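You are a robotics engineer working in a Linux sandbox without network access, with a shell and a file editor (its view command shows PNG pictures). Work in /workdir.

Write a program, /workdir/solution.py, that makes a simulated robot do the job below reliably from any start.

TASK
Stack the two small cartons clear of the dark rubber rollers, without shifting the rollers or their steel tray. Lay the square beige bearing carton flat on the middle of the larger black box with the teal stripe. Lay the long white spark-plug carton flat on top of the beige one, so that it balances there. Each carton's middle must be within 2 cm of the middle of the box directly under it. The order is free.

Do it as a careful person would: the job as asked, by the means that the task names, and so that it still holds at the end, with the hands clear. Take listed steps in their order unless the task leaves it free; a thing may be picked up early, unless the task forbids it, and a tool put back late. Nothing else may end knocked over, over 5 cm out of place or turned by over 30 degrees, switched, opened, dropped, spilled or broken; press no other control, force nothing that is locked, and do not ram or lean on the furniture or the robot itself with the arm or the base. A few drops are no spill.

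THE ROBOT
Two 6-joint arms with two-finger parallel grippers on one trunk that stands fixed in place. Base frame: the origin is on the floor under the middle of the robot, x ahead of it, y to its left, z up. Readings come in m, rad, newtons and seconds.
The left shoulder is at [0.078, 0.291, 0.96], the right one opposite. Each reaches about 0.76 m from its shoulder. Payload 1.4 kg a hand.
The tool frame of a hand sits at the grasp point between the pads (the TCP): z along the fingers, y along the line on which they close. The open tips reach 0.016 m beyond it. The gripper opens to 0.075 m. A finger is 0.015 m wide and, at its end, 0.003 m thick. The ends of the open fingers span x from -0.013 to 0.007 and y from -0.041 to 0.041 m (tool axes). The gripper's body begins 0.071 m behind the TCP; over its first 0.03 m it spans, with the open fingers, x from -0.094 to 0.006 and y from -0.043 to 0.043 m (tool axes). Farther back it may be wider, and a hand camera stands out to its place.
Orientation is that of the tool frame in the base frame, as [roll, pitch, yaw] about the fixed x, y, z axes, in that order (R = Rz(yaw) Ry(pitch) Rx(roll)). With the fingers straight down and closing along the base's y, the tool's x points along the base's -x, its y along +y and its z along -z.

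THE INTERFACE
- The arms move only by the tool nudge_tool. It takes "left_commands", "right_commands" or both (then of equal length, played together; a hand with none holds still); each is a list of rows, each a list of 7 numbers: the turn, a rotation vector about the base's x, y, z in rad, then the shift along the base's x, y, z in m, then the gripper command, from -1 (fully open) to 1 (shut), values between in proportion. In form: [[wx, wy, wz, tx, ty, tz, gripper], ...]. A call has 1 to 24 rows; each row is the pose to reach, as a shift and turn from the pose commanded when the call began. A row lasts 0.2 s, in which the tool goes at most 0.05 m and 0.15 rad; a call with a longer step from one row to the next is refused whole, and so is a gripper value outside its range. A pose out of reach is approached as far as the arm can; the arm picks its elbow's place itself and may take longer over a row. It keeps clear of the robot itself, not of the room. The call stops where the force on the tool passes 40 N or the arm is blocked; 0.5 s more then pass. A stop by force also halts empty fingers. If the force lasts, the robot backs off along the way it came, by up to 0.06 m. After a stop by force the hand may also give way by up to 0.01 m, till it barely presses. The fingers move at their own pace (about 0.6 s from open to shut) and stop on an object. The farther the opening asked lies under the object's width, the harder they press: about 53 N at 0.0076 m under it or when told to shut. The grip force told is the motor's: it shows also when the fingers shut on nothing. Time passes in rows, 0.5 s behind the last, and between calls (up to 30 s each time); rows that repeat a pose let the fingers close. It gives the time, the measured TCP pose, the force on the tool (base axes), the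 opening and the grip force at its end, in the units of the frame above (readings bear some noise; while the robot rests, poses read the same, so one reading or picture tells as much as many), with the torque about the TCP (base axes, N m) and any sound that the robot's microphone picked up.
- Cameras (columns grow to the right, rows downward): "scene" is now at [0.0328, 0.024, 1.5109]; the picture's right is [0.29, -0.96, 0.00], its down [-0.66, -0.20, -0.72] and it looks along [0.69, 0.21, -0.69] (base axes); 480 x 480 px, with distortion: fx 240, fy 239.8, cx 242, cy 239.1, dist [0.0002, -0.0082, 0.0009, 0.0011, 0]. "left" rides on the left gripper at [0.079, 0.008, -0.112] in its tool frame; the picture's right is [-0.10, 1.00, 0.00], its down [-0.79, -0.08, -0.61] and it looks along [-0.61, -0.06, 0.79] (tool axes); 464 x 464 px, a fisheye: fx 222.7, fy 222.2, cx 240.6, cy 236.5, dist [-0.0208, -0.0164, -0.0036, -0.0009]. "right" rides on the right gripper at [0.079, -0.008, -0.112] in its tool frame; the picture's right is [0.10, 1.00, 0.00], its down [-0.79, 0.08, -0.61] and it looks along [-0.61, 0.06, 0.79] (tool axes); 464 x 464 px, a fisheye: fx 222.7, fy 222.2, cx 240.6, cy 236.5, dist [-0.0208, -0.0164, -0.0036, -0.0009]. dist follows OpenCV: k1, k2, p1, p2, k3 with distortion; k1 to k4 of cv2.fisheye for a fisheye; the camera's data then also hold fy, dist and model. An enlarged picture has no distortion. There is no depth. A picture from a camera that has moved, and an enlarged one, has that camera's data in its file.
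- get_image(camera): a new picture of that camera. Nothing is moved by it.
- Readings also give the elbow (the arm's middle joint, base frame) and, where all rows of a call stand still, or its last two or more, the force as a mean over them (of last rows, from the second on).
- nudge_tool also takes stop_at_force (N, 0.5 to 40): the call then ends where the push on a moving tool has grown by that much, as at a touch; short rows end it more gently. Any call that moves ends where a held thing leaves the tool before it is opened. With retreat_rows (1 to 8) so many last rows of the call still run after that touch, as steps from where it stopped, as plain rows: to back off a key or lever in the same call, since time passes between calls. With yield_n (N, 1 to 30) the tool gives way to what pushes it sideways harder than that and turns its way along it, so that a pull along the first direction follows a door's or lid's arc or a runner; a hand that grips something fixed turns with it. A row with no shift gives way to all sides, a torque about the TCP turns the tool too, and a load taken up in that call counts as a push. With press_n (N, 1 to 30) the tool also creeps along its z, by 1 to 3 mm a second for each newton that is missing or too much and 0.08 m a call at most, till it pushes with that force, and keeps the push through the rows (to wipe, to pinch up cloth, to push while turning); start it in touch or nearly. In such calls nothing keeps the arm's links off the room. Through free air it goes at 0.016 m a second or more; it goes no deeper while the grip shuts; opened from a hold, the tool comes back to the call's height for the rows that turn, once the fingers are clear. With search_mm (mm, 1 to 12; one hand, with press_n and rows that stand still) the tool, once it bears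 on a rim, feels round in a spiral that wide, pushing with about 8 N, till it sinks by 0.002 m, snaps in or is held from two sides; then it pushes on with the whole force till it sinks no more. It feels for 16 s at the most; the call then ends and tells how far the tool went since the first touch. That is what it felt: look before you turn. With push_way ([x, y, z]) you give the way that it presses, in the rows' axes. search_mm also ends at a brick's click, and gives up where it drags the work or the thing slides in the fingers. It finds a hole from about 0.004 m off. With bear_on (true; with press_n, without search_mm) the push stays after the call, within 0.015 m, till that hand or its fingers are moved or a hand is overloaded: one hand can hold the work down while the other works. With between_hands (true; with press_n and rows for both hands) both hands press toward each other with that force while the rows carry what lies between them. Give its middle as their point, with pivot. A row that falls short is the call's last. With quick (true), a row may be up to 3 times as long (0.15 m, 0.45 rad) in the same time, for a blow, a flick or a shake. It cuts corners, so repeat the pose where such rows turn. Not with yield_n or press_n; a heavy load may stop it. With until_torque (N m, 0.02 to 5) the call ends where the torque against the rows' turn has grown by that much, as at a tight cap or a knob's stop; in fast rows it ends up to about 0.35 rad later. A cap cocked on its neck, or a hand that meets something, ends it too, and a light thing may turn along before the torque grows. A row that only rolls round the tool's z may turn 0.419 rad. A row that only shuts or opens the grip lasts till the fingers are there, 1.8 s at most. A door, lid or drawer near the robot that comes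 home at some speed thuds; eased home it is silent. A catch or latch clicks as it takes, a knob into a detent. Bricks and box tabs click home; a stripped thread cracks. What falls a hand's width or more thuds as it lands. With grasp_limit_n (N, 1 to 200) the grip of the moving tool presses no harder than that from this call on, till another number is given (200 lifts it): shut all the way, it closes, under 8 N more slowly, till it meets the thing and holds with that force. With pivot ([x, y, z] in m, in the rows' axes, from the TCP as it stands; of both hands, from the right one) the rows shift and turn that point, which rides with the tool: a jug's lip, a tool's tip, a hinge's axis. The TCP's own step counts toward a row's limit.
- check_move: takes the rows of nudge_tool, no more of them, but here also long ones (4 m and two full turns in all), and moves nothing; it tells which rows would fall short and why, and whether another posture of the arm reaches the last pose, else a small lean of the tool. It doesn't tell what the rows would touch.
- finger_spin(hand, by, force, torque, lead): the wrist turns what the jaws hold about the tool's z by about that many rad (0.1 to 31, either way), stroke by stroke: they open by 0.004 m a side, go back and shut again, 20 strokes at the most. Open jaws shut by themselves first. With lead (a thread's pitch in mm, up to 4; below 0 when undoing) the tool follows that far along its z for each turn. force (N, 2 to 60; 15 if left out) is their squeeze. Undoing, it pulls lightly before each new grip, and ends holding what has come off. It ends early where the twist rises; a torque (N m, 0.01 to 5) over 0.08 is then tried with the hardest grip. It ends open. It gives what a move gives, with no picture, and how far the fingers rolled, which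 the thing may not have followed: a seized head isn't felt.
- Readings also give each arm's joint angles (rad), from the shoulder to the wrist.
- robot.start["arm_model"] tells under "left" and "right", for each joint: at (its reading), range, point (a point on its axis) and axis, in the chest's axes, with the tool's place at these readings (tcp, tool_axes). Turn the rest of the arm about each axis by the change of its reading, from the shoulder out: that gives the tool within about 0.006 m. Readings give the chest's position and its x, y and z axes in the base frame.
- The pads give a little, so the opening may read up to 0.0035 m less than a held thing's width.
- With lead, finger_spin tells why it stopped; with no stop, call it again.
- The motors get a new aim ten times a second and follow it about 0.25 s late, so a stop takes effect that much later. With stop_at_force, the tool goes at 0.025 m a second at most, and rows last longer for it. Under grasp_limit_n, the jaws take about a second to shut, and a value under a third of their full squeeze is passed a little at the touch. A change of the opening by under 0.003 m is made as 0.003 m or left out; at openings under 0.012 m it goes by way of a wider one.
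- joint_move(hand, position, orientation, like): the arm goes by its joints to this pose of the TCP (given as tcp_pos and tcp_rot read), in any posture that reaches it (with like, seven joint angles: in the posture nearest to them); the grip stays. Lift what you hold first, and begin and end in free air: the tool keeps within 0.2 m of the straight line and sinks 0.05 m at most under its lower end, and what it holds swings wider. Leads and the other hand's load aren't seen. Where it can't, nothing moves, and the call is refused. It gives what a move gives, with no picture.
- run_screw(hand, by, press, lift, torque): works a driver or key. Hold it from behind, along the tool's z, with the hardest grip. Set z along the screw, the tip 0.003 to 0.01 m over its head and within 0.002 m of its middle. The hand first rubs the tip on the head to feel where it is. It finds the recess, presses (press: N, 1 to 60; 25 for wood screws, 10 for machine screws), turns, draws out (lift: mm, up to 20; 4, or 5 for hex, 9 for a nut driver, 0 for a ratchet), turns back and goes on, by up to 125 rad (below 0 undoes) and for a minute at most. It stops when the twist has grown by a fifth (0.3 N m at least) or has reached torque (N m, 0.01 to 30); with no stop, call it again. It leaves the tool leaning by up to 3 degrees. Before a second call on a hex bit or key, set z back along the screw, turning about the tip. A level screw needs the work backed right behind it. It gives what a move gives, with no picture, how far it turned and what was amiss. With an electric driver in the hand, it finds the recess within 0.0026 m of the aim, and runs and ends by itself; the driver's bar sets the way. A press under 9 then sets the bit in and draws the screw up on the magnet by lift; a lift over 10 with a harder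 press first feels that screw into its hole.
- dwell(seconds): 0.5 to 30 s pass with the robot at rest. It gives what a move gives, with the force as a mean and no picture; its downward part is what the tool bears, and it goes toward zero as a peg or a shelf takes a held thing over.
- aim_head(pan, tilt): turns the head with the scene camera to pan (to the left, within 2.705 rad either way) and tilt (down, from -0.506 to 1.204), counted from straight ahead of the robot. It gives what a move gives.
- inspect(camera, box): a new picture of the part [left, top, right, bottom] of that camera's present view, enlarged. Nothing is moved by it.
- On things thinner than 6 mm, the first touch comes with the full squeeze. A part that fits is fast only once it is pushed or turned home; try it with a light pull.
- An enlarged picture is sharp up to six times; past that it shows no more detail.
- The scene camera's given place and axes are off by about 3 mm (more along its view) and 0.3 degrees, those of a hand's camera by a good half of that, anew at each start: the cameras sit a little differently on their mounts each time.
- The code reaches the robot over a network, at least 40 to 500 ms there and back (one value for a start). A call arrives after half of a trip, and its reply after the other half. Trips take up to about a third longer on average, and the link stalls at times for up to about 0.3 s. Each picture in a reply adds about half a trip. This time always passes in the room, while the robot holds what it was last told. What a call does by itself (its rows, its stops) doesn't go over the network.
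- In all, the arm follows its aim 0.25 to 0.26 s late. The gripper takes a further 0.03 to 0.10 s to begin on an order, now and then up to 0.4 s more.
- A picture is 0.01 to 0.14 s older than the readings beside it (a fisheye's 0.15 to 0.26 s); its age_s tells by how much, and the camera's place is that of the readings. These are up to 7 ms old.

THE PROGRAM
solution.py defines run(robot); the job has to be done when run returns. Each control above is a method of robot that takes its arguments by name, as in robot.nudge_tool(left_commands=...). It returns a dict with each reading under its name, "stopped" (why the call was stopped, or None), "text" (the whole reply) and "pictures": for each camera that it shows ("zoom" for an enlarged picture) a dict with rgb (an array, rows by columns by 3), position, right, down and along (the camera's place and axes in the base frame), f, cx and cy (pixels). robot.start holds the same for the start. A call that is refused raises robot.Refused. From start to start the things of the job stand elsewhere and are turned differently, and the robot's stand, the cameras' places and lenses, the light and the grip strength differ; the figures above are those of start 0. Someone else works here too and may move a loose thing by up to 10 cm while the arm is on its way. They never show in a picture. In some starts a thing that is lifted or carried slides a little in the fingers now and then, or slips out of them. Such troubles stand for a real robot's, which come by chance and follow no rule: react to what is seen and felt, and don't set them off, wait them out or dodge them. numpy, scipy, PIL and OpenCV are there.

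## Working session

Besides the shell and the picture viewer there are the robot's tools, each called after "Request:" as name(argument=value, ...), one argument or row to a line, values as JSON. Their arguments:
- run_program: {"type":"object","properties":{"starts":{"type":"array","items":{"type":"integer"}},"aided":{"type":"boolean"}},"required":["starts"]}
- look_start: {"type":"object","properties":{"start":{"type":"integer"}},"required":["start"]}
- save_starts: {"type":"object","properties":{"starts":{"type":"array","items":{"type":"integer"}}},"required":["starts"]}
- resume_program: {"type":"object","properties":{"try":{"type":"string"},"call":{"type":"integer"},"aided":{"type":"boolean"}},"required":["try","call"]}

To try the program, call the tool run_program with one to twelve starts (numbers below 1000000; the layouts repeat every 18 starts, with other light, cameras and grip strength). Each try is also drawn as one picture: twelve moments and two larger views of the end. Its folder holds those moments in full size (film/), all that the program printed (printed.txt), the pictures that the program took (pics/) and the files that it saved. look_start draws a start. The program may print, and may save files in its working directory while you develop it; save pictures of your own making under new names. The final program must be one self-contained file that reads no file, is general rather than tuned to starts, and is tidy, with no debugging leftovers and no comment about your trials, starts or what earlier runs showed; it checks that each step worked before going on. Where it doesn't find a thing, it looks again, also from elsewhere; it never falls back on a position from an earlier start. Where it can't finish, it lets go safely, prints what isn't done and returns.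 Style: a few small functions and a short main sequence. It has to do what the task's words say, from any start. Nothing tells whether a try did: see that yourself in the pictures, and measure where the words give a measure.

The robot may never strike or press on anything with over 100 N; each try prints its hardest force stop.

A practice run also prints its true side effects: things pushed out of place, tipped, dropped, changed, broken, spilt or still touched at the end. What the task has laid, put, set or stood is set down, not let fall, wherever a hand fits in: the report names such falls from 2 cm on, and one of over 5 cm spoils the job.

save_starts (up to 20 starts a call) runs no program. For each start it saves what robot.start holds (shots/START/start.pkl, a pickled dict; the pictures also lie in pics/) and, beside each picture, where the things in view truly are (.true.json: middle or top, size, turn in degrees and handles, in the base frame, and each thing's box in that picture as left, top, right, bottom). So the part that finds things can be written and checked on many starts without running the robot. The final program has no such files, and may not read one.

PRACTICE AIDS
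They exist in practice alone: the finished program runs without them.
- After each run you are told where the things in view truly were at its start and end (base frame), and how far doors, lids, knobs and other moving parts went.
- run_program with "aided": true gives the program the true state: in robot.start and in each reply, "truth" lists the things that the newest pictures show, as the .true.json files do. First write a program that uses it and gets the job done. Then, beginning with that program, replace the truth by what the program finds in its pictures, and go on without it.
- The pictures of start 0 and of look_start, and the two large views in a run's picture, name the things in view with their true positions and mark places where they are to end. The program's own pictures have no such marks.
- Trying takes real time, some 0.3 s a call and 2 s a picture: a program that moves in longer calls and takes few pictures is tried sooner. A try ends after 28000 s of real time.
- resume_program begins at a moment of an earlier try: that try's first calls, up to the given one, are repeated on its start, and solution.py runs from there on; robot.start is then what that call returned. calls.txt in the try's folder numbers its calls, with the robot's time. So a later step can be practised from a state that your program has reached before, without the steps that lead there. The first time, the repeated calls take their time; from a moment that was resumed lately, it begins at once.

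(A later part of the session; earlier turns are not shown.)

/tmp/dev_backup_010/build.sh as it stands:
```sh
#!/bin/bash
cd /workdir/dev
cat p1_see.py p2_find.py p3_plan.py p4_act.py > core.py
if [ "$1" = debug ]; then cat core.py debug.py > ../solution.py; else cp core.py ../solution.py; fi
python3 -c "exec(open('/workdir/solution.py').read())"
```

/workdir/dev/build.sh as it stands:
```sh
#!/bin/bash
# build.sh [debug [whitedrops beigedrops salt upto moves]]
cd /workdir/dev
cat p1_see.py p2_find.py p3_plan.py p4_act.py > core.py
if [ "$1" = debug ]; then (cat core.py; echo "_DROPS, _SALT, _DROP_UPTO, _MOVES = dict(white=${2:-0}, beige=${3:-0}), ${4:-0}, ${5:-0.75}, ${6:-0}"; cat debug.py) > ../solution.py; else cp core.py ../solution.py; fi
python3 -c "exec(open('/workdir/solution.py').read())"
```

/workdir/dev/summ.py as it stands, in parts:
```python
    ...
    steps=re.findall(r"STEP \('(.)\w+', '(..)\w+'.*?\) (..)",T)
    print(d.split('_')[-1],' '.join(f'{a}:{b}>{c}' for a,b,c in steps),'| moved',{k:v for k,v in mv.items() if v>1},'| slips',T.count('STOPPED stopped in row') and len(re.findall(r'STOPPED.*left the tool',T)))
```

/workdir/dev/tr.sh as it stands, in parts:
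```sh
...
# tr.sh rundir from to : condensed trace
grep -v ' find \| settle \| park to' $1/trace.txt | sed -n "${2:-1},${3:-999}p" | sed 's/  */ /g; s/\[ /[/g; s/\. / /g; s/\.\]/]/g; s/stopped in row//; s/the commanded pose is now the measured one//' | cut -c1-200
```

```bash
cd /workdir; cp dev/core.py solution.py; python3 dev/liftcheck.py runs/043_* runs/044_* | cut -c1-200; T() { grep -v ' find \| settle \| park to\|hand_views\|stack \|truth\|TUMBLED\|WORLD' runs/043_start$1/trace.txt | sed 's/  */ /g; s/\[ /[/g; s/\. / /g; s/\.\]/]/g; s/stopped in row//; s/the commanded pose is now the measured one//; s/ left err.*//' | cut -c1-125; }; T 10 | grep -B4 'STOPPED\|PRINT' | head -40; cd dev; for f in p1_see p2_find p3_plan p4_act; do cp $f.py old/${f}_v025.py; done; cp core.py old/solution_v025_clean.py
```

```text
043_start10 L10 tray 0 roller 0 | l J3 0.73 be slide [-3 -1] | l J3 1.01 wh slide [3 1]
044_start15 L15 tray 0 roller 0 | l J3 1.11 be slide [1 0] | r J3 2.33 wh slide [ 1 -1]
 78s #5 l pick to [565.8 145.7 960 ] hd -82 tl 43 x1 off [1.5 -3.7 5.4] 0.6 lag 3 w 71.1 F [-7.3 0 -1.1]
 v2 locate all 0.51 d [-3.2 0.5 -6.7] [-1.9 -2.3 1.6]
 v2 sight beige 0.74 d [-2.2 -0.1 -0.7] [-0.5 -0.2 -1.8]
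 82s #8 l approach to [617.1 126.6 912.3] hd -83 tl 51 x1 off [-2.8 1.3 13.1] 2.9 lag 16 w 75.0 F [-8.4 0.4 1.4]
 STOPPED  3 (left hand): the arm was blocked; 
 84s #9 l approach to [617.9 120.9 895.9] hd -83 tl 51 x1 off [-6.9 2.1 12.9] 1.3 lag 0 w 75.0 F [-3 0.1 -0.6]
PRINT Looking again: the left arm was  3 (left hand): the arm was blocked; .
--
 186s #59 l approach to [620.7 102.7 844.2] hd -82 tl 51 x1 off [-2.5 0.4 -8.6] 1.0 lag -4 w 75.0 F [-6.7 0.6 -0.1]
 187s #60 l approach to [620.7 102.7 844.2] hd -82 tl 51 x1 off [-0.7 -0.1 0.3] 0.2 lag -3 w 75.0 F [-5.3 1.5 -1.2]
 v11 sight beige 0.00 d [0 -0 -0] [0 0 0]
 v11 locate all 0.33 d [-0.9 1.2 -0.8] [-0.3 -0.5 -0.2]
PRINT Looking again: the beige carton is not where it was.
--
 295s #114 l approach to [620.5 103.4 844.8] hd -82 tl 51 x1 off [-2.3 0.4 -2.9] 0.6 lag -2 w 75.0 F [-4.9 0.9 -1.1]
 296s #115 l approach to [620.5 103.4 844.8] hd -82 tl 51 x1 off [1.3 -0.5 -3.4] 0.3 lag -6 w 75.0 F [7.4 -1.1 1 ]
 v20 sight beige 0.00 d [-0 0 0] [0 -0 -0]
 v20 locate all 0.36 d [-0.7 1.1 -0.4] [-1 0.4 0.1]
PRINT Looking again: the beige carton is not where it was.
--
 v29 sight beige 0.74 d [-0.2 0.6 1.4] [0 -0.1 -1.8]
 401s #167 l approach to [601.3 79.8 826.8] hd 9 tl 43 x1 off [1.3 -2.1 7.4] 0.9 lag 10 w 62.0 F [-4.7 0.3 1.7]
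 403s #168 l approach to [606.3 80.7 822.6] hd 9 tl 44 x1 off [3.3 -3.1 11 ] 1.3 lag 21 w 62.0 F [-6.2 2.6 4.4]
 405s #169 l approach to [613 81.7 822.3] hd 9 tl 45 x1 off [12.6 -2.8 11.8] 3.0 lag 33 w 62.0 F [-3.6 0.8 5.2]
PRINT Looking again: the left hand has met something.
--
 v43 locate all 0.42 d [0.2 0.8 -0.4] [0 -0 -0]
 v43 sight black 0.64 d [-0.3 0.4 -1.7] [-0.2 -0.5 -0.2]
 545s #240 l lay to [597.1 182.3 874.8] hd -7 tl 36 x1 off [0.8 0.4 2.5] 0.3 lag 3 w 56.5 F [1.4 -0.2 1.1]
 546s #241 l lay to [597.6 182.3 873.6] hd -7 tl 36 x1 off [-0.6 0.1 -2 ] 0.1 lag 1 w 56.5 F [1.5 -0.5 1.4]
 STOPPED  6 (left hand): the force on the tool changed by as much as was asked; the commanded pose now lies on the row's line
--
 v57 locate all 0.49 d [0.7 -0 -0.1] [0 0.2 -0.1]
 v57 sight beige 0.55 d [-0.4 0.1 -0.1] [0.1 0 -0.5]
 659s #308 l lay to [576 182.7 891.4] hd -10 tl 39 x1 off [3.4 0 4.3] 0.8 lag 2 w 27.3 F [0.8 0.8 1.1]
 660s #309 l lay to [576 182.7 891.4] hd -10 tl 39 x1 off [0.3 0.9 0.2] 0.2 lag 2 w 27.3 F [0.2 -0.9 1.7]
 STOPPED  4 (left hand): the force on the tool changed by as much as was asked; the commanded pose now lies on the row's line
 sink [-0.5 0.2 -3.8] F [0.2 -0.9 1.7] [0.3 0.3 -0.6]
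 665s #312 l lay to [558.9 185.8 939.6] hd -9 tl 39 x1 off [0.3 0.5 -10.3] 1.0 lag -8 w 56.3 F [1.2 -0.4 -2.5]
PRINT Both cartons are stacked on the black box.
```

```bash
cd /workdir/dev; ./build.sh; cmp ../solution.py old/solution_v025_clean.py && echo clean; python3 -m pyflakes ../solution.py 2>&1 | head; grep -n "open(\|pickle\|truth" ../solution.py
```

```text
clean
python3.13: No module named pyflakes
711:    def open(self, opening):
768:            self.open(self.opening)
931:    arm.open(OPENING[name])
```

Request:
run_program(
  starts=[90000,90001,90002,90003,90004,90005,90006,90007,90008,90009,90010,90011],
)

```text
start 90000: the program ran to its end; ended at 424 s after 228 calls; force stops 0; side effects: none; picture: runs/045_start90000/film.png
truly, at the start (base frame, m): bearing box middle [0.643, -0.022, 0.842], turned 0.0 degrees; brake shoe box middle [0.585, 0.178, 0.82], turned -124.0 degrees; spark plug box middle [0.537, -0.04, 0.85], turned 0.0 degrees; blast air valve middle [0.338, 0.43, 0.935], turned to -0.0 degrees (shut 0.0, open 90.0); handlebar grip middle [0.57, -0.077, 0.819], turned 0.0 degrees; handlebar grip middle [0.57, -0.04, 0.819], turned 0.0 degrees; steel parts tray middle [0.57, -0.04, 0.812], turned 0.0 degrees; handlebar grip middle [0.57, -0.003, 0.819], turned 0.0 degrees; filter press door middle [0.724, 0.087, 0.934], turned to 0.0 degrees (shut 0.0, open 110.0)
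truly, at the end (base frame, m): bearing box middle [0.584, 0.178, 0.85], turned 11.0 degrees; brake shoe box middle [0.585, 0.178, 0.82], turned -124.0 degrees; spark plug box middle [0.582, 0.18, 0.874], turned -9.0 degrees
truly, parts that move: blast air valve turns from 0 (shut) to 90 (open) degrees: -0 at the start, -0 to -0 on the way, -0 at the end; filter press door turns from 0 (shut) to 110 (open) degrees: 0 at the start, 0 to 0 on the way, 0 at the end; filter press key slides from 0 (shut) to 4 (open) mm: -0 at the start, -0 to -0 on the way, -0 at the end; filter press ram slides from 0 (shut) to 155 (open) mm: 0 at the start, 0 to 0 on the way, 0 at the end; waste oil bucket handle turns from 93 (shut) to -93 (open) degrees: 93 at the start, 93 to 93 on the way, 93 at the end
Looking again: the left arm was stopped in row 5 (left hand): the held thing left the tool; the commanded pose is now the measured one.
Looking again: the left arm was stopped in row 5 (left hand): the held thing left the tool; the commanded pose is now the measured one.
Looking again: the white carton is not where it was.
Both cartons are stacked on the black box.

start 90001: the program ran to its end; ended at 158 s after 102 calls; force stops 0; side effects: none; picture: runs/045_start90001/film.png
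truly, at the start (base frame, m): bearing box middle [0.643, 0.028, 0.842], turned 0.0 degrees; brake shoe box middle [0.616, 0.183, 0.82], turned -116.0 degrees; spark plug box middle [0.537, 0.01, 0.85], turned 0.0 degrees; handlebar grip middle [0.57, 0.047, 0.819], turned 0.0 degrees; blast air valve middle [0.338, 0.48, 0.935], turned to -0.0 degrees (shut 0.0, open 90.0); handlebar grip middle [0.57, 0.01, 0.819], turned 0.0 degrees; handlebar grip middle [0.57, -0.027, 0.819], turned 0.0 degrees; steel parts tray middle [0.57, 0.01, 0.812], turned 0.0 degrees; filter press door middle [0.724, 0.137, 0.934], turned to 0.0 degrees (shut 0.0, open 110.0)
truly, at the end (base frame, m): bearing box middle [0.618, 0.184, 0.85], turned -9.0 degrees; brake shoe box middle [0.616, 0.183, 0.82], turned -116.0 degrees; spark plug box middle [0.615, 0.186, 0.874], turned -10.0 degrees; blast air valve middle [0.338, 0.48, 0.935], turned to -0.0 degrees (shut 0.0, open 90.0)
truly, parts that move: blast air valve turns from 0 (shut) to 90 (open) degrees: -0 at the start, -0 to -0 on the way, -0 at the end; filter press door turns from 0 (shut) to 110 (open) degrees: 0 at the start, 0 to 0 on the way, 0 at the end; filter press key slides from 0 (shut) to 4 (open) mm: -0 at the start, -0 to -0 on the way, -0 at the end; filter press ram slides from 0 (shut) to 155 (open) mm: 0 at the start, 0 to 0 on the way, 0 at the end; waste oil bucket handle turns from 93 (shut) to -93 (open) degrees: 93 at the start, 93 to 93 on the way, 93 at the end
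Both cartons are stacked on the black box.

start 90002: the program ran to its end; ended at 233 s after 150 calls; force stops 0; side effects: none; picture: runs/045_start90002/film.png
truly, at the start (base frame, m): bearing box middle [0.643, -0.072, 0.842], turned 0.0 degrees; brake shoe box middle [0.596, 0.163, 0.82], turned 75.0 degrees; spark plug box middle [0.537, -0.09, 0.85], turned 0.0 degrees; blast air valve middle [0.338, 0.38, 0.935], turned to -0.0 degrees (shut 0.0, open 90.0); handlebar grip middle [0.57, -0.127, 0.819], turned 0.0 degrees; handlebar grip middle [0.57, -0.09, 0.819], turned 0.0 degrees; steel parts tray middle [0.57, -0.09, 0.812], turned 0.0 degrees; handlebar grip middle [0.57, -0.053, 0.819], turned 0.0 degrees; filter press door middle [0.724, 0.037, 0.934], turned to 0.0 degrees (shut 0.0, open 110.0)
truly, at the end (base frame, m): bearing box middle [0.591, 0.163, 0.85], turned 31.0 degrees; brake shoe box middle [0.596, 0.163, 0.82], turned 75.0 degrees; spark plug box middle [0.59, 0.162, 0.874], turned 41.0 degrees; blast air valve middle [0.338, 0.38, 0.935], turned to -0.0 degrees (shut 0.0, open 90.0); handlebar grip middle [0.57, -0.127, 0.819], turned 0.0 degrees
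truly, parts that move: blast air valve turns from 0 (shut) to 90 (open) degrees: -0 at the start, -0 to -0 on the way, -0 at the end; filter press door turns from 0 (shut) to 110 (open) degrees: 0 at the start, 0 to 0 on the way, 0 at the end; filter press key slides from 0 (shut) to 4 (open) mm: -0 at the start, -0 to -0 on the way, -0 at the end; filter press ram slides from 0 (shut) to 155 (open) mm: 0 at the start, 0 to 0 on the way, 0 at the end; waste oil bucket handle turns from 93 (shut) to -93 (open) degrees: 93 at the start, 93 to 93 on the way, 93 at the end
Both cartons are stacked on the black box.

start 90003: the program ran to its end; ended at 249 s after 170 calls; force stops 0; side effects: none; picture: runs/045_start90003/film.png
truly, at the start (base frame, m): bearing box middle [0.693, -0.072, 0.842], turned 0.0 degrees; brake shoe box middle [0.583, 0.162, 0.82], turned 91.0 degrees; spark plug box middle [0.587, -0.09, 0.85], turned 0.0 degrees; blast air valve middle [0.388, 0.38, 0.935], turned to -0.0 degrees (shut 0.0, open 90.0); handlebar grip middle [0.62, -0.127, 0.819], turned 0.0 degrees; handlebar grip middle [0.62, -0.09, 0.819], turned 0.0 degrees; steel parts tray middle [0.62, -0.09, 0.812], turned 0.0 degrees; handlebar grip middle [0.62, -0.053, 0.819], turned 0.0 degrees
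truly, at the end (base frame, m): bearing box middle [0.581, 0.16, 0.85], turned 29.0 degrees; brake shoe box middle [0.583, 0.162, 0.82], turned 91.0 degrees; spark plug box middle [0.579, 0.159, 0.874], turned 40.0 degrees; blast air valve middle [0.388, 0.38, 0.935], turned to -0.0 degrees (shut 0.0, open 90.0)
truly, parts that move: blast air valve turns from 0 (shut) to 90 (open) degrees: -0 at the start, -0 to -0 on the way, -0 at the end; filter press door turns from 0 (shut) to 110 (open) degrees: 0 at the start, 0 to 0 on the way, 0 at the end; filter press key slides from 0 (shut) to 4 (open) mm: -0 at the start, -0 to -0 on the way, -0 at the end; filter press ram slides from 0 (shut) to 155 (open) mm: 0 at the start, 0 to 0 on the way, 0 at the end; waste oil bucket handle turns from 93 (shut) to -93 (open) degrees: 93 at the start, 93 to 93 on the way, 93 at the end
Both cartons are stacked on the black box.

start 90004: the program ran to its end; ended at 154 s after 106 calls; force stops 0; side effects: none; picture: runs/045_start90004/film.png
truly, at the start (base frame, m): bearing box middle [0.643, -0.022, 0.842], turned 0.0 degrees; brake shoe box middle [0.583, 0.169, 0.82], turned 71.0 degrees; spark plug box middle [0.537, -0.04, 0.85], turned 0.0 degrees; blast air valve middle [0.338, 0.43, 0.935], turned to -0.0 degrees (shut 0.0, open 90.0); handlebar grip middle [0.57, -0.003, 0.819], turned 0.0 degrees; handlebar grip middle [0.57, -0.04, 0.819], turned 0.0 degrees; steel parts tray middle [0.57, -0.04, 0.812], turned 0.0 degrees; handlebar grip middle [0.57, -0.077, 0.819], turned 0.0 degrees; filter press door middle [0.724, 0.087, 0.934], turned to 0.0 degrees (shut 0.0, open 110.0); filter press key middle [0.726, 0.09, 1.13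], slid to -0.0 (shut 0.0, open 0.004)
truly, at the end (base frame, m): bearing box middle [0.584, 0.171, 0.85], turned 0.0 degrees; brake shoe box middle [0.583, 0.169, 0.82], turned 71.0 degrees; spark plug box middle [0.583, 0.173, 0.874], turned -10.0 degrees
truly, parts that move: blast air valve turns from 0 (shut) to 90 (open) degrees: -0 at the start, -0 to -0 on the way, -0 at the end; filter press door turns from 0 (shut) to 110 (open) degrees: 0 at the start, 0 to 0 on the way, 0 at the end; filter press key slides from 0 (shut) to 4 (open) mm: -0 at the start, -0 to -0 on the way, -0 at the end; filter press ram slides from 0 (shut) to 155 (open) mm: 0 at the start, 0 to 0 on the way, 0 at the end; waste oil bucket handle turns from 93 (shut) to -93 (open) degrees: 93 at the start, 93 to 93 on the way, 93 at the end
Both cartons are stacked on the black box.

start 90005: the program ran to its end; ended at 243 s after 149 calls; force stops 0; side effects: none; picture: runs/045_start90005/film.png
truly, at the start (base frame, m): bearing box middle [0.643, -0.022, 0.842], turned 0.0 degrees; brake shoe box middle [0.658, 0.155, 0.82], turned 85.0 degrees; spark plug box middle [0.537, -0.04, 0.85], turned 0.0 degrees; handlebar grip middle [0.57, -0.077, 0.819], turned 0.0 degrees; blast air valve middle [0.338, 0.43, 0.935], turned to -0.0 degrees (shut 0.0, open 90.0); handlebar grip middle [0.57, -0.04, 0.819], turned 0.0 degrees; steel parts tray middle [0.57, -0.04, 0.812], turned 0.0 degrees; handlebar grip middle [0.57, -0.003, 0.819], turned 0.0 degrees; filter press door middle [0.724, 0.087, 0.934], turned to 0.0 degrees (shut 0.0, open 110.0); filter press key middle [0.726, 0.09, 1.13], slid to -0.0 (shut 0.0, open 0.004)
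truly, at the end (base frame, m): bearing box middle [0.659, 0.156, 0.85], turned -11.0 degrees; brake shoe box middle [0.658, 0.155, 0.82], turned 85.0 degrees; spark plug box middle [0.657, 0.15, 0.874], turned -1.0 degrees; blast air valve middle [0.338, 0.43, 0.935], turned to -0.0 degrees (shut 0.0, open 90.0)
truly, parts that move: blast air valve turns from 0 (shut) to 90 (open) degrees: -0 at the start, -0 to -0 on the way, -0 at the end; filter press door turns from 0 (shut) to 110 (open) degrees: 0 at the start, 0 to 0 on the way, 0 at the end; filter press key slides from 0 (shut) to 4 (open) mm: -0 at the start, -0 to -0 on the way, -0 at the end; filter press ram slides from 0 (shut) to 155 (open) mm: 0 at the start, 0 to 0 on the way, 0 at the end; waste oil bucket handle turns from 93 (shut) to -93 (open) degrees: 93 at the start, 93 to 93 on the way, 93 at the end
Looking again: the left arm was stopped in row 5 (left hand): the held thing left the tool; the commanded pose is now the measured one.
Both cartons are stacked on the black box.

start 90006: the program ran to its end; ended at 336 s after 198 calls; force stops 0; side effects: none; picture: runs/045_start90006/film.png
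truly, at the start (base frame, m): bearing box middle [0.693, -0.072, 0.842], turned 0.0 degrees; brake shoe box middle [0.626, 0.066, 0.82], turned -91.0 degrees; spark plug box middle [0.587, -0.09, 0.85], turned 0.0 degrees; blast air valve middle [0.388, 0.38, 0.935], turned to -0.0 degrees (shut 0.0, open 90.0); handlebar grip middle [0.62, -0.127, 0.819], turned 0.0 degrees; handlebar grip middle [0.62, -0.09, 0.819], turned 0.0 degrees; steel parts tray middle [0.62, -0.09, 0.812], turned 0.0 degrees; handlebar grip middle [0.62, -0.053, 0.819], turned 0.0 degrees
truly, at the end (base frame, m): bearing box middle [0.626, 0.065, 0.85], turned 19.0 degrees; brake shoe box middle [0.626, 0.066, 0.82], turned -91.0 degrees; spark plug box middle [0.624, 0.061, 0.874], turned 29.0 degrees; blast air valve middle [0.388, 0.38, 0.935], turned to -0.0 degrees (shut 0.0, open 90.0)
truly, parts that move: blast air valve turns from 0 (shut) to 90 (open) degrees: -0 at the start, -0 to -0 on the way, -0 at the end; filter press door turns from 0 (shut) to 110 (open) degrees: 0 at the start, 0 to 0 on the way, 0 at the end; filter press key slides from 0 (shut) to 4 (open) mm: -0 at the start, -0 to -0 on the way, -0 at the end; filter press ram slides from 0 (shut) to 155 (open) mm: 0 at the start, 0 to 0 on the way, 0 at the end; waste oil bucket handle turns from 93 (shut) to -93 (open) degrees: 93 at the start, 93 to 93 on the way, 93 at the end
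Looking again: the right arm was stopped in row 18 (right hand): the held thing left the tool; the commanded pose is now the measured one.
Both cartons are stacked on the black box.

start 90007: the program ran to its end; ended at 252 s after 146 calls; force stops 0; side effects: none; picture: runs/045_start90007/film.png
truly, at the start (base frame, m): bearing box middle [0.643, -0.022, 0.842], turned 0.0 degrees; brake shoe box middle [0.563, 0.175, 0.82], turned -134.0 degrees; spark plug box middle [0.537, -0.04, 0.85], turned 0.0 degrees; handlebar grip middle [0.57, -0.077, 0.819], turned 0.0 degrees; blast air valve middle [0.338, 0.43, 0.935], turned to -0.0 degrees (shut 0.0, open 90.0); handlebar grip middle [0.57, -0.04, 0.819], turned 0.0 degrees; steel parts tray middle [0.57, -0.04, 0.812], turned 0.0 degrees; handlebar grip middle [0.57, -0.003, 0.819], turned 0.0 degrees; filter press door middle [0.724, 0.087, 0.934], turned to 0.0 degrees (shut 0.0, open 110.0); filter press key middle [0.726, 0.09, 1.13], slid to -0.0 (shut 0.0, open 0.004)
truly, at the end (base frame, m): bearing box middle [0.564, 0.177, 0.85], turned -11.0 degrees; brake shoe box middle [0.563, 0.175, 0.82], turned -134.0 degrees; spark plug box middle [0.564, 0.177, 0.874], turned -10.0 degrees; blast air valve middle [0.338, 0.43, 0.935], turned to -0.0 degrees (shut 0.0, open 90.0)
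truly, parts that move: blast air valve turns from 0 (shut) to 90 (open) degrees: -0 at the start, -0 to -0 on the way, -0 at the end; filter press door turns from 0 (shut) to 110 (open) degrees: 0 at the start, 0 to 0 on the way, 0 at the end; filter press key slides from 0 (shut) to 4 (open) mm: -0 at the start, -0 to -0 on the way, -0 at the end; filter press ram slides from 0 (shut) to 155 (open) mm: 0 at the start, 0 to 0 on the way, 0 at the end; waste oil bucket handle turns from 93 (shut) to -93 (open) degrees: 93 at the start, 93 to 93 on the way, 93 at the end
Looking again: the left arm was stopped in row 5 (left hand): the held thing left the tool; the commanded pose is now the measured one.
Both cartons are stacked on the black box.

start 90008: the program ran to its end; ended at 262 s after 150 calls; force stops 0; side effects: none; picture: runs/045_start90008/film.png
truly, at the start (base frame, m): bearing box middle [0.643, -0.022, 0.842], turned 0.0 degrees; brake shoe box middle [0.528, 0.124, 0.82], turned -15.0 degrees; spark plug box middle [0.537, -0.04, 0.85], turned 0.0 degrees; blast air valve middle [0.338, 0.43, 0.935], turned to -0.0 degrees (shut 0.0, open 90.0); handlebar grip middle [0.57, -0.003, 0.819], turned 0.0 degrees; handlebar grip middle [0.57, -0.04, 0.819], turned 0.0 degrees; steel parts tray middle [0.57, -0.04, 0.812], turned 0.0 degrees; handlebar grip middle [0.57, -0.077, 0.819], turned 0.0 degrees
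truly, at the end (base frame, m): bearing box middle [0.527, 0.127, 0.85], turned -21.0 degrees; brake shoe box middle [0.528, 0.124, 0.82], turned -15.0 degrees; spark plug box middle [0.526, 0.128, 0.874], turned -19.0 degrees
truly, parts that move: blast air valve turns from 0 (shut) to 90 (open) degrees: -0 at the start, -0 to -0 on the way, -0 at the end; filter press door turns from 0 (shut) to 110 (open) degrees: 0 at the start, 0 to 0 on the way, 0 at the end; filter press key slides from 0 (shut) to 4 (open) mm: -0 at the start, -0 to -0 on the way, -0 at the end; filter press ram slides from 0 (shut) to 155 (open) mm: 0 at the start, 0 to 0 on the way, 0 at the end; waste oil bucket handle turns from 93 (shut) to -93 (open) degrees: 93 at the start, 93 to 93 on the way, 93 at the end
Looking again: the left arm was stopped in row 5 (left hand): the held thing left the tool; the commanded pose is now the measured one.
Both cartons are stacked on the black box.

start 90009: the program ran to its end; ended at 166 s after 110 calls; force stops 0; side effects: none; picture: runs/045_start90009/film.png
truly, at the start (base frame, m): bearing box middle [0.643, -0.072, 0.842], turned 0.0 degrees; brake shoe box middle [0.636, 0.122, 0.82], turned -171.0 degrees; spark plug box middle [0.537, -0.09, 0.85], turned 0.0 degrees; blast air valve middle [0.338, 0.38, 0.935], turned to -0.0 degrees (shut 0.0, open 90.0); handlebar grip middle [0.57, -0.127, 0.819], turned 0.0 degrees; handlebar grip middle [0.57, -0.09, 0.819], turned 0.0 degrees; steel parts tray middle [0.57, -0.09, 0.812], turned 0.0 degrees; handlebar grip middle [0.57, -0.053, 0.819], turned 0.0 degrees
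truly, at the end (base frame, m): bearing box middle [0.633, 0.119, 0.85], turned 40.0 degrees; brake shoe box middle [0.636, 0.122, 0.82], turned -171.0 degrees; spark plug box middle [0.636, 0.12, 0.874], turned -8.0 degrees; handlebar grip middle [0.57, -0.127, 0.819], turned 0.0 degrees
truly, parts that move: blast air valve turns from 0 (shut) to 90 (open) degrees: -0 at the start, -0 to -0 on the way, -0 at the end; filter press door turns from 0 (shut) to 110 (open) degrees: 0 at the start, 0 to 0 on the way, 0 at the end; filter press key slides from 0 (shut) to 4 (open) mm: -0 at the start, -0 to -0 on the way, -0 at the end; filter press ram slides from 0 (shut) to 155 (open) mm: 0 at the start, 0 to 0 on the way, 0 at the end; waste oil bucket handle turns from 93 (shut) to -93 (open) degrees: 93 at the start, 93 to 93 on the way, 93 at the end
Both cartons are stacked on the black box.

start 90010: the program ran to its end; ended at 246 s after 148 calls; force stops 0; side effects: none; picture: runs/045_start90010/film.png
truly, at the start (base frame, m): bearing box middle [0.643, -0.022, 0.842], turned 0.0 degrees; brake shoe box middle [0.582, 0.179, 0.82], turned -22.0 degrees; spark plug box middle [0.537, -0.04, 0.85], turned 0.0 degrees; blast air valve middle [0.338, 0.43, 0.935], turned to -0.0 degrees (shut 0.0, open 90.0); handlebar grip middle [0.57, -0.003, 0.819], turned 0.0 degrees; handlebar grip middle [0.57, -0.04, 0.819], turned 0.0 degrees; steel parts tray middle [0.57, -0.04, 0.812], turned 0.0 degrees; handlebar grip middle [0.57, -0.077, 0.819], turned 0.0 degrees; filter press door middle [0.724, 0.087, 0.934], turned to 0.0 degrees (shut 0.0, open 110.0)
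truly, at the end (base frame, m): bearing box middle [0.588, 0.179, 0.85], turned -10.0 degrees; brake shoe box middle [0.582, 0.179, 0.82], turned -22.0 degrees; spark plug box middle [0.589, 0.174, 0.874], turned 0.0 degrees; blast air valve middle [0.338, 0.43, 0.935], turned to -0.0 degrees (shut 0.0, open 90.0)
truly, parts that move: blast air valve turns from 0 (shut) to 90 (open) degrees: -0 at the start, -0 to -0 on the way, -0 at the end; filter press door turns from 0 (shut) to 110 (open) degrees: 0 at the start, 0 to 0 on the way, 0 at the end; filter press key slides from 0 (shut) to 4 (open) mm: -0 at the start, -0 to -0 on the way, -0 at the end; filter press ram slides from 0 (shut) to 155 (open) mm: 0 at the start, 0 to 0 on the way, 0 at the end; waste oil bucket handle turns from 93 (shut) to -93 (open) degrees: 93 at the start, 93 to 93 on the way, 93 at the end
Looking again: the left arm was stopped in row 5 (left hand): the held thing left the tool; the commanded pose is now the measured one.
Both cartons are stacked on the black box.

start 90011: the program ran to its end; ended at 233 s after 163 calls; force stops 0; side effects: none; picture: runs/045_start90011/film.png
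truly, at the start (base frame, m): bearing box middle [0.643, -0.072, 0.842], turned 0.0 degrees; brake shoe box middle [0.546, 0.092, 0.82], turned 138.0 degrees; spark plug box middle [0.537, -0.09, 0.85], turned 0.0 degrees; handlebar grip middle [0.57, -0.127, 0.819], turned 0.0 degrees; handlebar grip middle [0.57, -0.09, 0.819], turned 0.0 degrees; blast air valve middle [0.338, 0.38, 0.935], turned to -0.0 degrees (shut 0.0, open 90.0); steel parts tray middle [0.57, -0.09, 0.812], turned 0.0 degrees; handlebar grip middle [0.57, -0.053, 0.819], turned 0.0 degrees
truly, at the end (base frame, m): bearing box middle [0.542, 0.092, 0.85], turned 30.0 degrees; brake shoe box middle [0.546, 0.092, 0.82], turned 138.0 degrees; spark plug box middle [0.543, 0.096, 0.874], turned 40.0 degrees; blast air valve middle [0.338, 0.38, 0.935], turned to -0.0 degrees (shut 0.0, open 90.0); handlebar grip middle [0.57, -0.127, 0.819], turned 0.0 degrees
truly, parts that move: blast air valve turns from 0 (shut) to 90 (open) degrees: -0 at the start, -0 to -0 on the way, -0 at the end; filter press door turns from 0 (shut) to 110 (open) degrees: 0 at the start, 0 to 0 on the way, 0 at the end; filter press key slides from 0 (shut) to 4 (open) mm: -0 at the start, -0 to -0 on the way, -0 at the end; filter press ram slides from 0 (shut) to 155 (open) mm: 0 at the start, 0 to 0 on the way, 0 at the end; waste oil bucket handle turns from 93 (shut) to -93 (open) degrees: 93 at the start, 93 to 93 on the way, 93 at the end
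Both cartons are stacked on the black box.
```

```bash
cd /workdir; python3 dev/shiftcheck.py runs/045_*; for s in 90000 90005 90006 90007 90008 90010; do echo -n "$s: "; awk '{printf "%s ", ($4=="nudge_tool")? sprintf("%.1f",$2-t) : toupper(substr($4,1,1)); t=$2}' runs/045_start$s/calls.txt | sed 's/A G I/\n  |/g' | cut -c1-215; echo; done
```

```text
90000 left 0.0mm(0.97) right 0.0mm(0.99) tray 0.0mm(0.99)
90001 left 0.0mm(0.96) right 0.0mm(0.99) tray 0.0mm(0.99)
90002 left 0.0mm(0.97) right 0.0mm(0.94) tray 0.0mm(0.99)
90003 left 0.0mm(0.99) right 0.5mm(0.65) tray 0.0mm(1.00)
90004 left 0.0mm(0.97) right 0.0mm(0.97) tray 0.0mm(0.92)
90005 left 0.5mm(0.92) right 0.0mm(0.97) tray 0.0mm(0.96)
90006 left 0.0mm(0.95) right 0.0mm(0.98) tray 0.0mm(1.00)
90007 left 0.5mm(0.97) right 0.0mm(0.98) tray 0.0mm(0.99)
90008 left 0.7mm(0.93) right 0.5mm(0.98) tray 0.0mm(0.93)
90009 left 0.0mm(0.91) right 0.0mm(0.98) tray 0.0mm(0.99)
90010 left 1.0mm(0.96) right 0.0mm(0.97) tray 0.0mm(0.97)
90011 left 0.0mm(0.96) right 0.0mm(0.97) tray 0.0mm(1.00)
90000: 2.1 2.7 
  | 7.6 3.0 0.9 G 3.3 1.4 1.4 1.0 G 2.0 1.2 1.2 0.9 G 3.5 1.7 1.4 2.5 5.6 1.5 0.9 G 3.0 1.0 G 3.0 1.3 0.9 G 3.1 1.0 G 3.0 0.9 1.0 G 2.7 1.2 1.2 1.0 G 2.5 1.1 2.2 1.4 2.0 1.5 2.6 2.3 
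  | 6.9 2.5 1.1 G 3.0 1.4 1.1 1.0 G 2.1 1.2 1.1 1.0 G 3.4 1.8 3.7 5.2 1.4 0.9 G 3.0 1.0 G 3.1 1.0 G 3.5 1.6 1.5 2.6 2.4 
  | 6.7 2.2 0.9 G 2.7 2.1 2.4 2.4 2.5 1.0 G 2.7 2.6 2.3 9.6 2.5 1.0 G 3.7 1.6 1.3 1.2 1.1 G 3.1 1.2 1.0 G 3.4 2.0 3.5 5.0 1.8 0.9 G 3.0 1.0 G 3.9 1.6 1.4 2.6 2.3 
  | 6.4 2.2 1.0 G 2.5 2.0 2.4 2.3 2.6 0.9 G 2.4 2.6 2.4 9.4 2.4 1.0 G 3.4 1.6 1.3 1.0 G 3.4 2.1 2.4 
  | 6.4 2.3 1.0 G 2.6 2.4 2.4 2.4 2.4 0.9 1.0 G 2.7 2.3 2.4 9.9 2.7 1.0 G 3.0 1.5 1.4 1.0 G 2.0 1.1 1.2 0.9 G 3.4 1.9 3.4 5.4 1.9 1.0 G 2.8 1.0 G 2.9 1.0 G 3.1 1.0 G 2.8 1.4 1.2 1.1 1.0 G 2.5 1.2 1.4 1.9 1.4 2.6 2.3
  | 

90005: 2.2 2.5 
  | 7.2 2.9 0.8 G 3.0 1.2 1.1 0.8 G 1.8 1.1 1.0 0.8 G 3.0 1.6 2.6 5.5 1.2 0.9 0.8 G 2.8 1.3 0.9 G 2.8 0.9 G 3.1 0.9 G 2.6 0.9 G 2.2 1.3 1.0 0.8 G 2.2 1.0 1.6 1.2 1.9 1.4 2.8 2.3 
  | 6.6 2.6 0.8 G 2.6 1.3 1.0 1.0 0.9 G 1.9 1.0 0.8 G 3.4 1.9 3.4 5.0 1.3 0.9 G 3.9 1.4 1.7 2.6 2.3 
  | 6.1 2.2 0.8 G 2.3 2.3 2.2 2.3 2.2 0.8 G 2.5 2.3 2.2 9.4 2.6 0.9 G 3.3 1.2 1.0 0.9 G 1.9 1.1 0.8 G 3.5 2.0 2.9 5.1 1.5 0.8 G 3.2 0.9 G 3.4 1.0 0.9 G 2.9 1.1 0.9 G 2.8 0.8 G 2.4 1.2 1.0 0.9 G 2.1 1.0 1.3 1.2 1.9 1
  | 

90006: 2.2 2.6 
  | 7.6 2.7 0.9 G 2.9 1.1 1.1 0.9 G 1.9 1.2 1.1 1.1 0.9 G 3.3 2.1 3.4 5.1 1.6 0.9 G 3.1 0.9 G 2.7 0.9 G 3.0 0.9 G 2.9 0.9 G 2.7 1.3 0.9 G 2.4 1.1 2.5 1.3 1.9 1.9 2.3 2.3 
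  | 6.3 3.1 1.0 G 3.0 1.3 1.1 0.9 G 2.0 1.2 1.1 0.9 G 3.2 1.5 2.9 5.6 1.3 0.9 G 3.0 1.1 1.0 G 3.0 1.0 G 3.3 0.9 0.9 G 2.6 1.3 1.1 0.9 G 2.3 1.1 1.6 1.3 1.9 1.5 3.1 2.3 
  | 7.4 2.3 0.9 G 3.5 1.5 1.3 1.1 0.9 G 2.0 1.1 0.9 G 3.2 1.9 3.5 5.5 1.5 2.1 2.5 2.3 
  | 6.9 2.5 1.0 G 2.5 2.5 2.3 2.3 2.3 0.9 G 2.6 2.3 2.3 9.4 2.6 0.9 G 3.1 1.5 1.4 1.1 0.9 G 2.0 1.1 0.9 G 3.3 1.9 3.4 4.5 1.3 1.0 G 3.0 1.2 0.9 G 3.2 0.9 G 3.3 1.0 G 3.0 1.1 0.9 G 3.1 1.0 G 3.1 0.9 G 3.0 1.3 1.1 0.9
  | 

90007: 2.0 2.5 
  | 7.1 3.1 0.9 G 3.0 1.3 1.1 1.1 0.9 G 1.9 1.1 0.9 G 3.3 1.9 3.0 5.5 1.5 0.9 G 3.1 0.9 0.9 G 2.8 0.9 G 3.7 0.9 G 3.1 0.9 G 2.7 1.2 1.0 1.0 G 2.3 1.1 2.1 1.3 1.9 1.5 2.7 2.3 
  | 6.6 2.5 0.9 G 2.8 1.3 1.1 0.9 G 2.0 1.3 0.9 G 3.3 1.7 3.5 5.2 1.3 0.9 G 2.8 1.0 G 3.9 1.5 1.7 2.5 2.3 
  | 6.6 2.1 0.9 G 2.6 2.1 2.3 2.3 2.5 0.9 G 2.5 2.5 2.3 11.2 2.1 0.9 G 3.4 1.5 1.3 0.9 G 1.8 1.1 1.1 0.9 G 3.2 1.7 2.7 4.5 2.0 0.9 G 2.8 1.0 G 2.9 0.9 G 3.2 0.9 G 2.2 1.3 1.1 1.1 0.9 G 2.4 3.1 1.7 1.9 1.3 2.3 2.3 
  | 

90008: 2.3 1.9 
  | 7.4 3.2 0.9 G 2.9 1.3 1.2 0.9 G 2.1 1.1 1.1 1.0 G 2.0 0.9 G 3.1 1.8 3.1 5.6 1.6 0.9 G 3.0 1.0 G 3.0 1.0 G 3.0 1.0 G 2.9 0.9 1.0 G 2.6 1.2 1.0 G 2.3 2.2 1.4 1.9 1.6 2.7 2.4 
  | 7.4 2.8 1.0 G 2.9 1.6 1.1 0.9 G 1.9 1.1 1.2 1.0 G 3.4 1.7 3.6 5.3 1.4 1.0 G 3.1 1.2 0.9 G 3.0 1.2 0.9 G 4.3 1.6 1.3 2.3 2.4 
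  | 7.1 2.0 0.9 G 2.8 2.0 2.3 2.3 2.6 0.9 G 2.6 2.5 2.4 11.7 2.2 0.9 G 3.6 1.6 1.3 1.1 1.0 G 2.0 1.1 1.0 G 3.6 1.7 2.2 4.7 2.0 1.0 G 2.9 0.9 G 3.0 0.9 G 2.7 1.4 1.1 1.0 G 2.6 1.1 1.5 1.3 2.0 1.3 2.2 2.3 
  | 

90010: 1.8 1.9 
  | 7.2 2.9 0.8 G 3.1 1.2 1.1 1.0 0.9 G 1.8 1.1 0.8 G 3.2 1.9 1.2 2.7 5.4 1.6 0.8 G 2.8 0.9 G 2.9 0.9 G 3.1 0.9 G 3.1 0.8 G 2.4 1.1 0.8 G 2.3 1.0 3.0 1.3 1.8 1.5 2.4 2.3 
  | 6.5 2.5 0.8 G 3.2 1.2 1.1 0.9 G 1.8 1.1 1.1 0.8 G 3.0 1.8 3.7 5.2 1.3 0.9 G 3.2 1.9 1.4 2.5 2.2 
  | 6.8 2.1 0.9 G 2.4 2.0 2.3 2.2 2.1 0.8 G 2.6 2.1 2.2 11.2 2.4 0.9 G 3.5 1.3 1.0 1.1 0.8 G 1.8 1.0 0.9 G 3.3 2.0 2.9 5.1 1.5 0.8 G 3.1 0.9 G 2.9 1.1 0.9 G 3.0 1.1 0.8 G 2.9 0.9 G 2.5 1.3 1.0 1.0 G 2.3 1.1 1.1 1.2 
  | 
```

View /tmp/m.png

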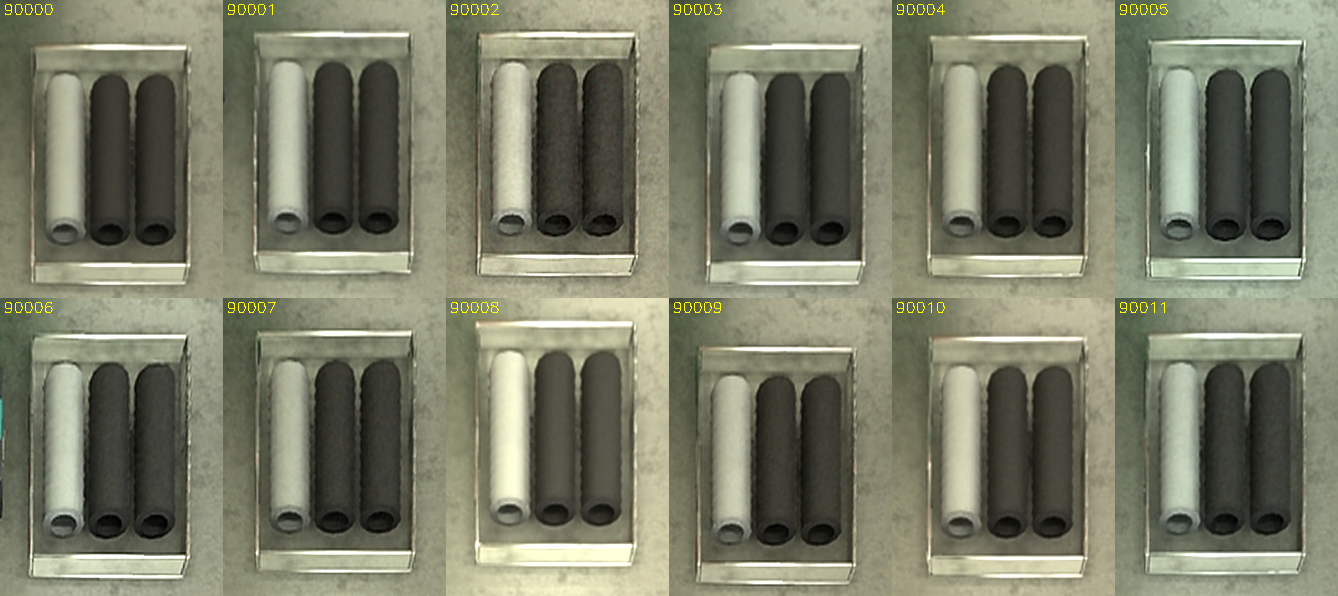

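```bash
cd /workdir; cmp solution.py dev/old/solution_v025_clean.py && echo same; wc solution.py; ls runs | tail -5; ls runs/045* | head -40
```

```text
same
  972  6557 48829 solution.py
045_start90007
045_start90008
045_start90009
045_start90010
045_start90011
runs/045_start90000:
calls.txt
film
film.png
pics
printed.txt
solution.py

runs/045_start90001:
calls.txt
film
film.png
pics
printed.txt
solution.py

runs/045_start90002:
calls.txt
film
film.png
pics
printed.txt
solution.py

runs/045_start90003:
calls.txt
film
film.png
pics
printed.txt
solution.py

runs/045_start90004:
calls.txt
film
film.png
pics
printed.txt
solution.py
```

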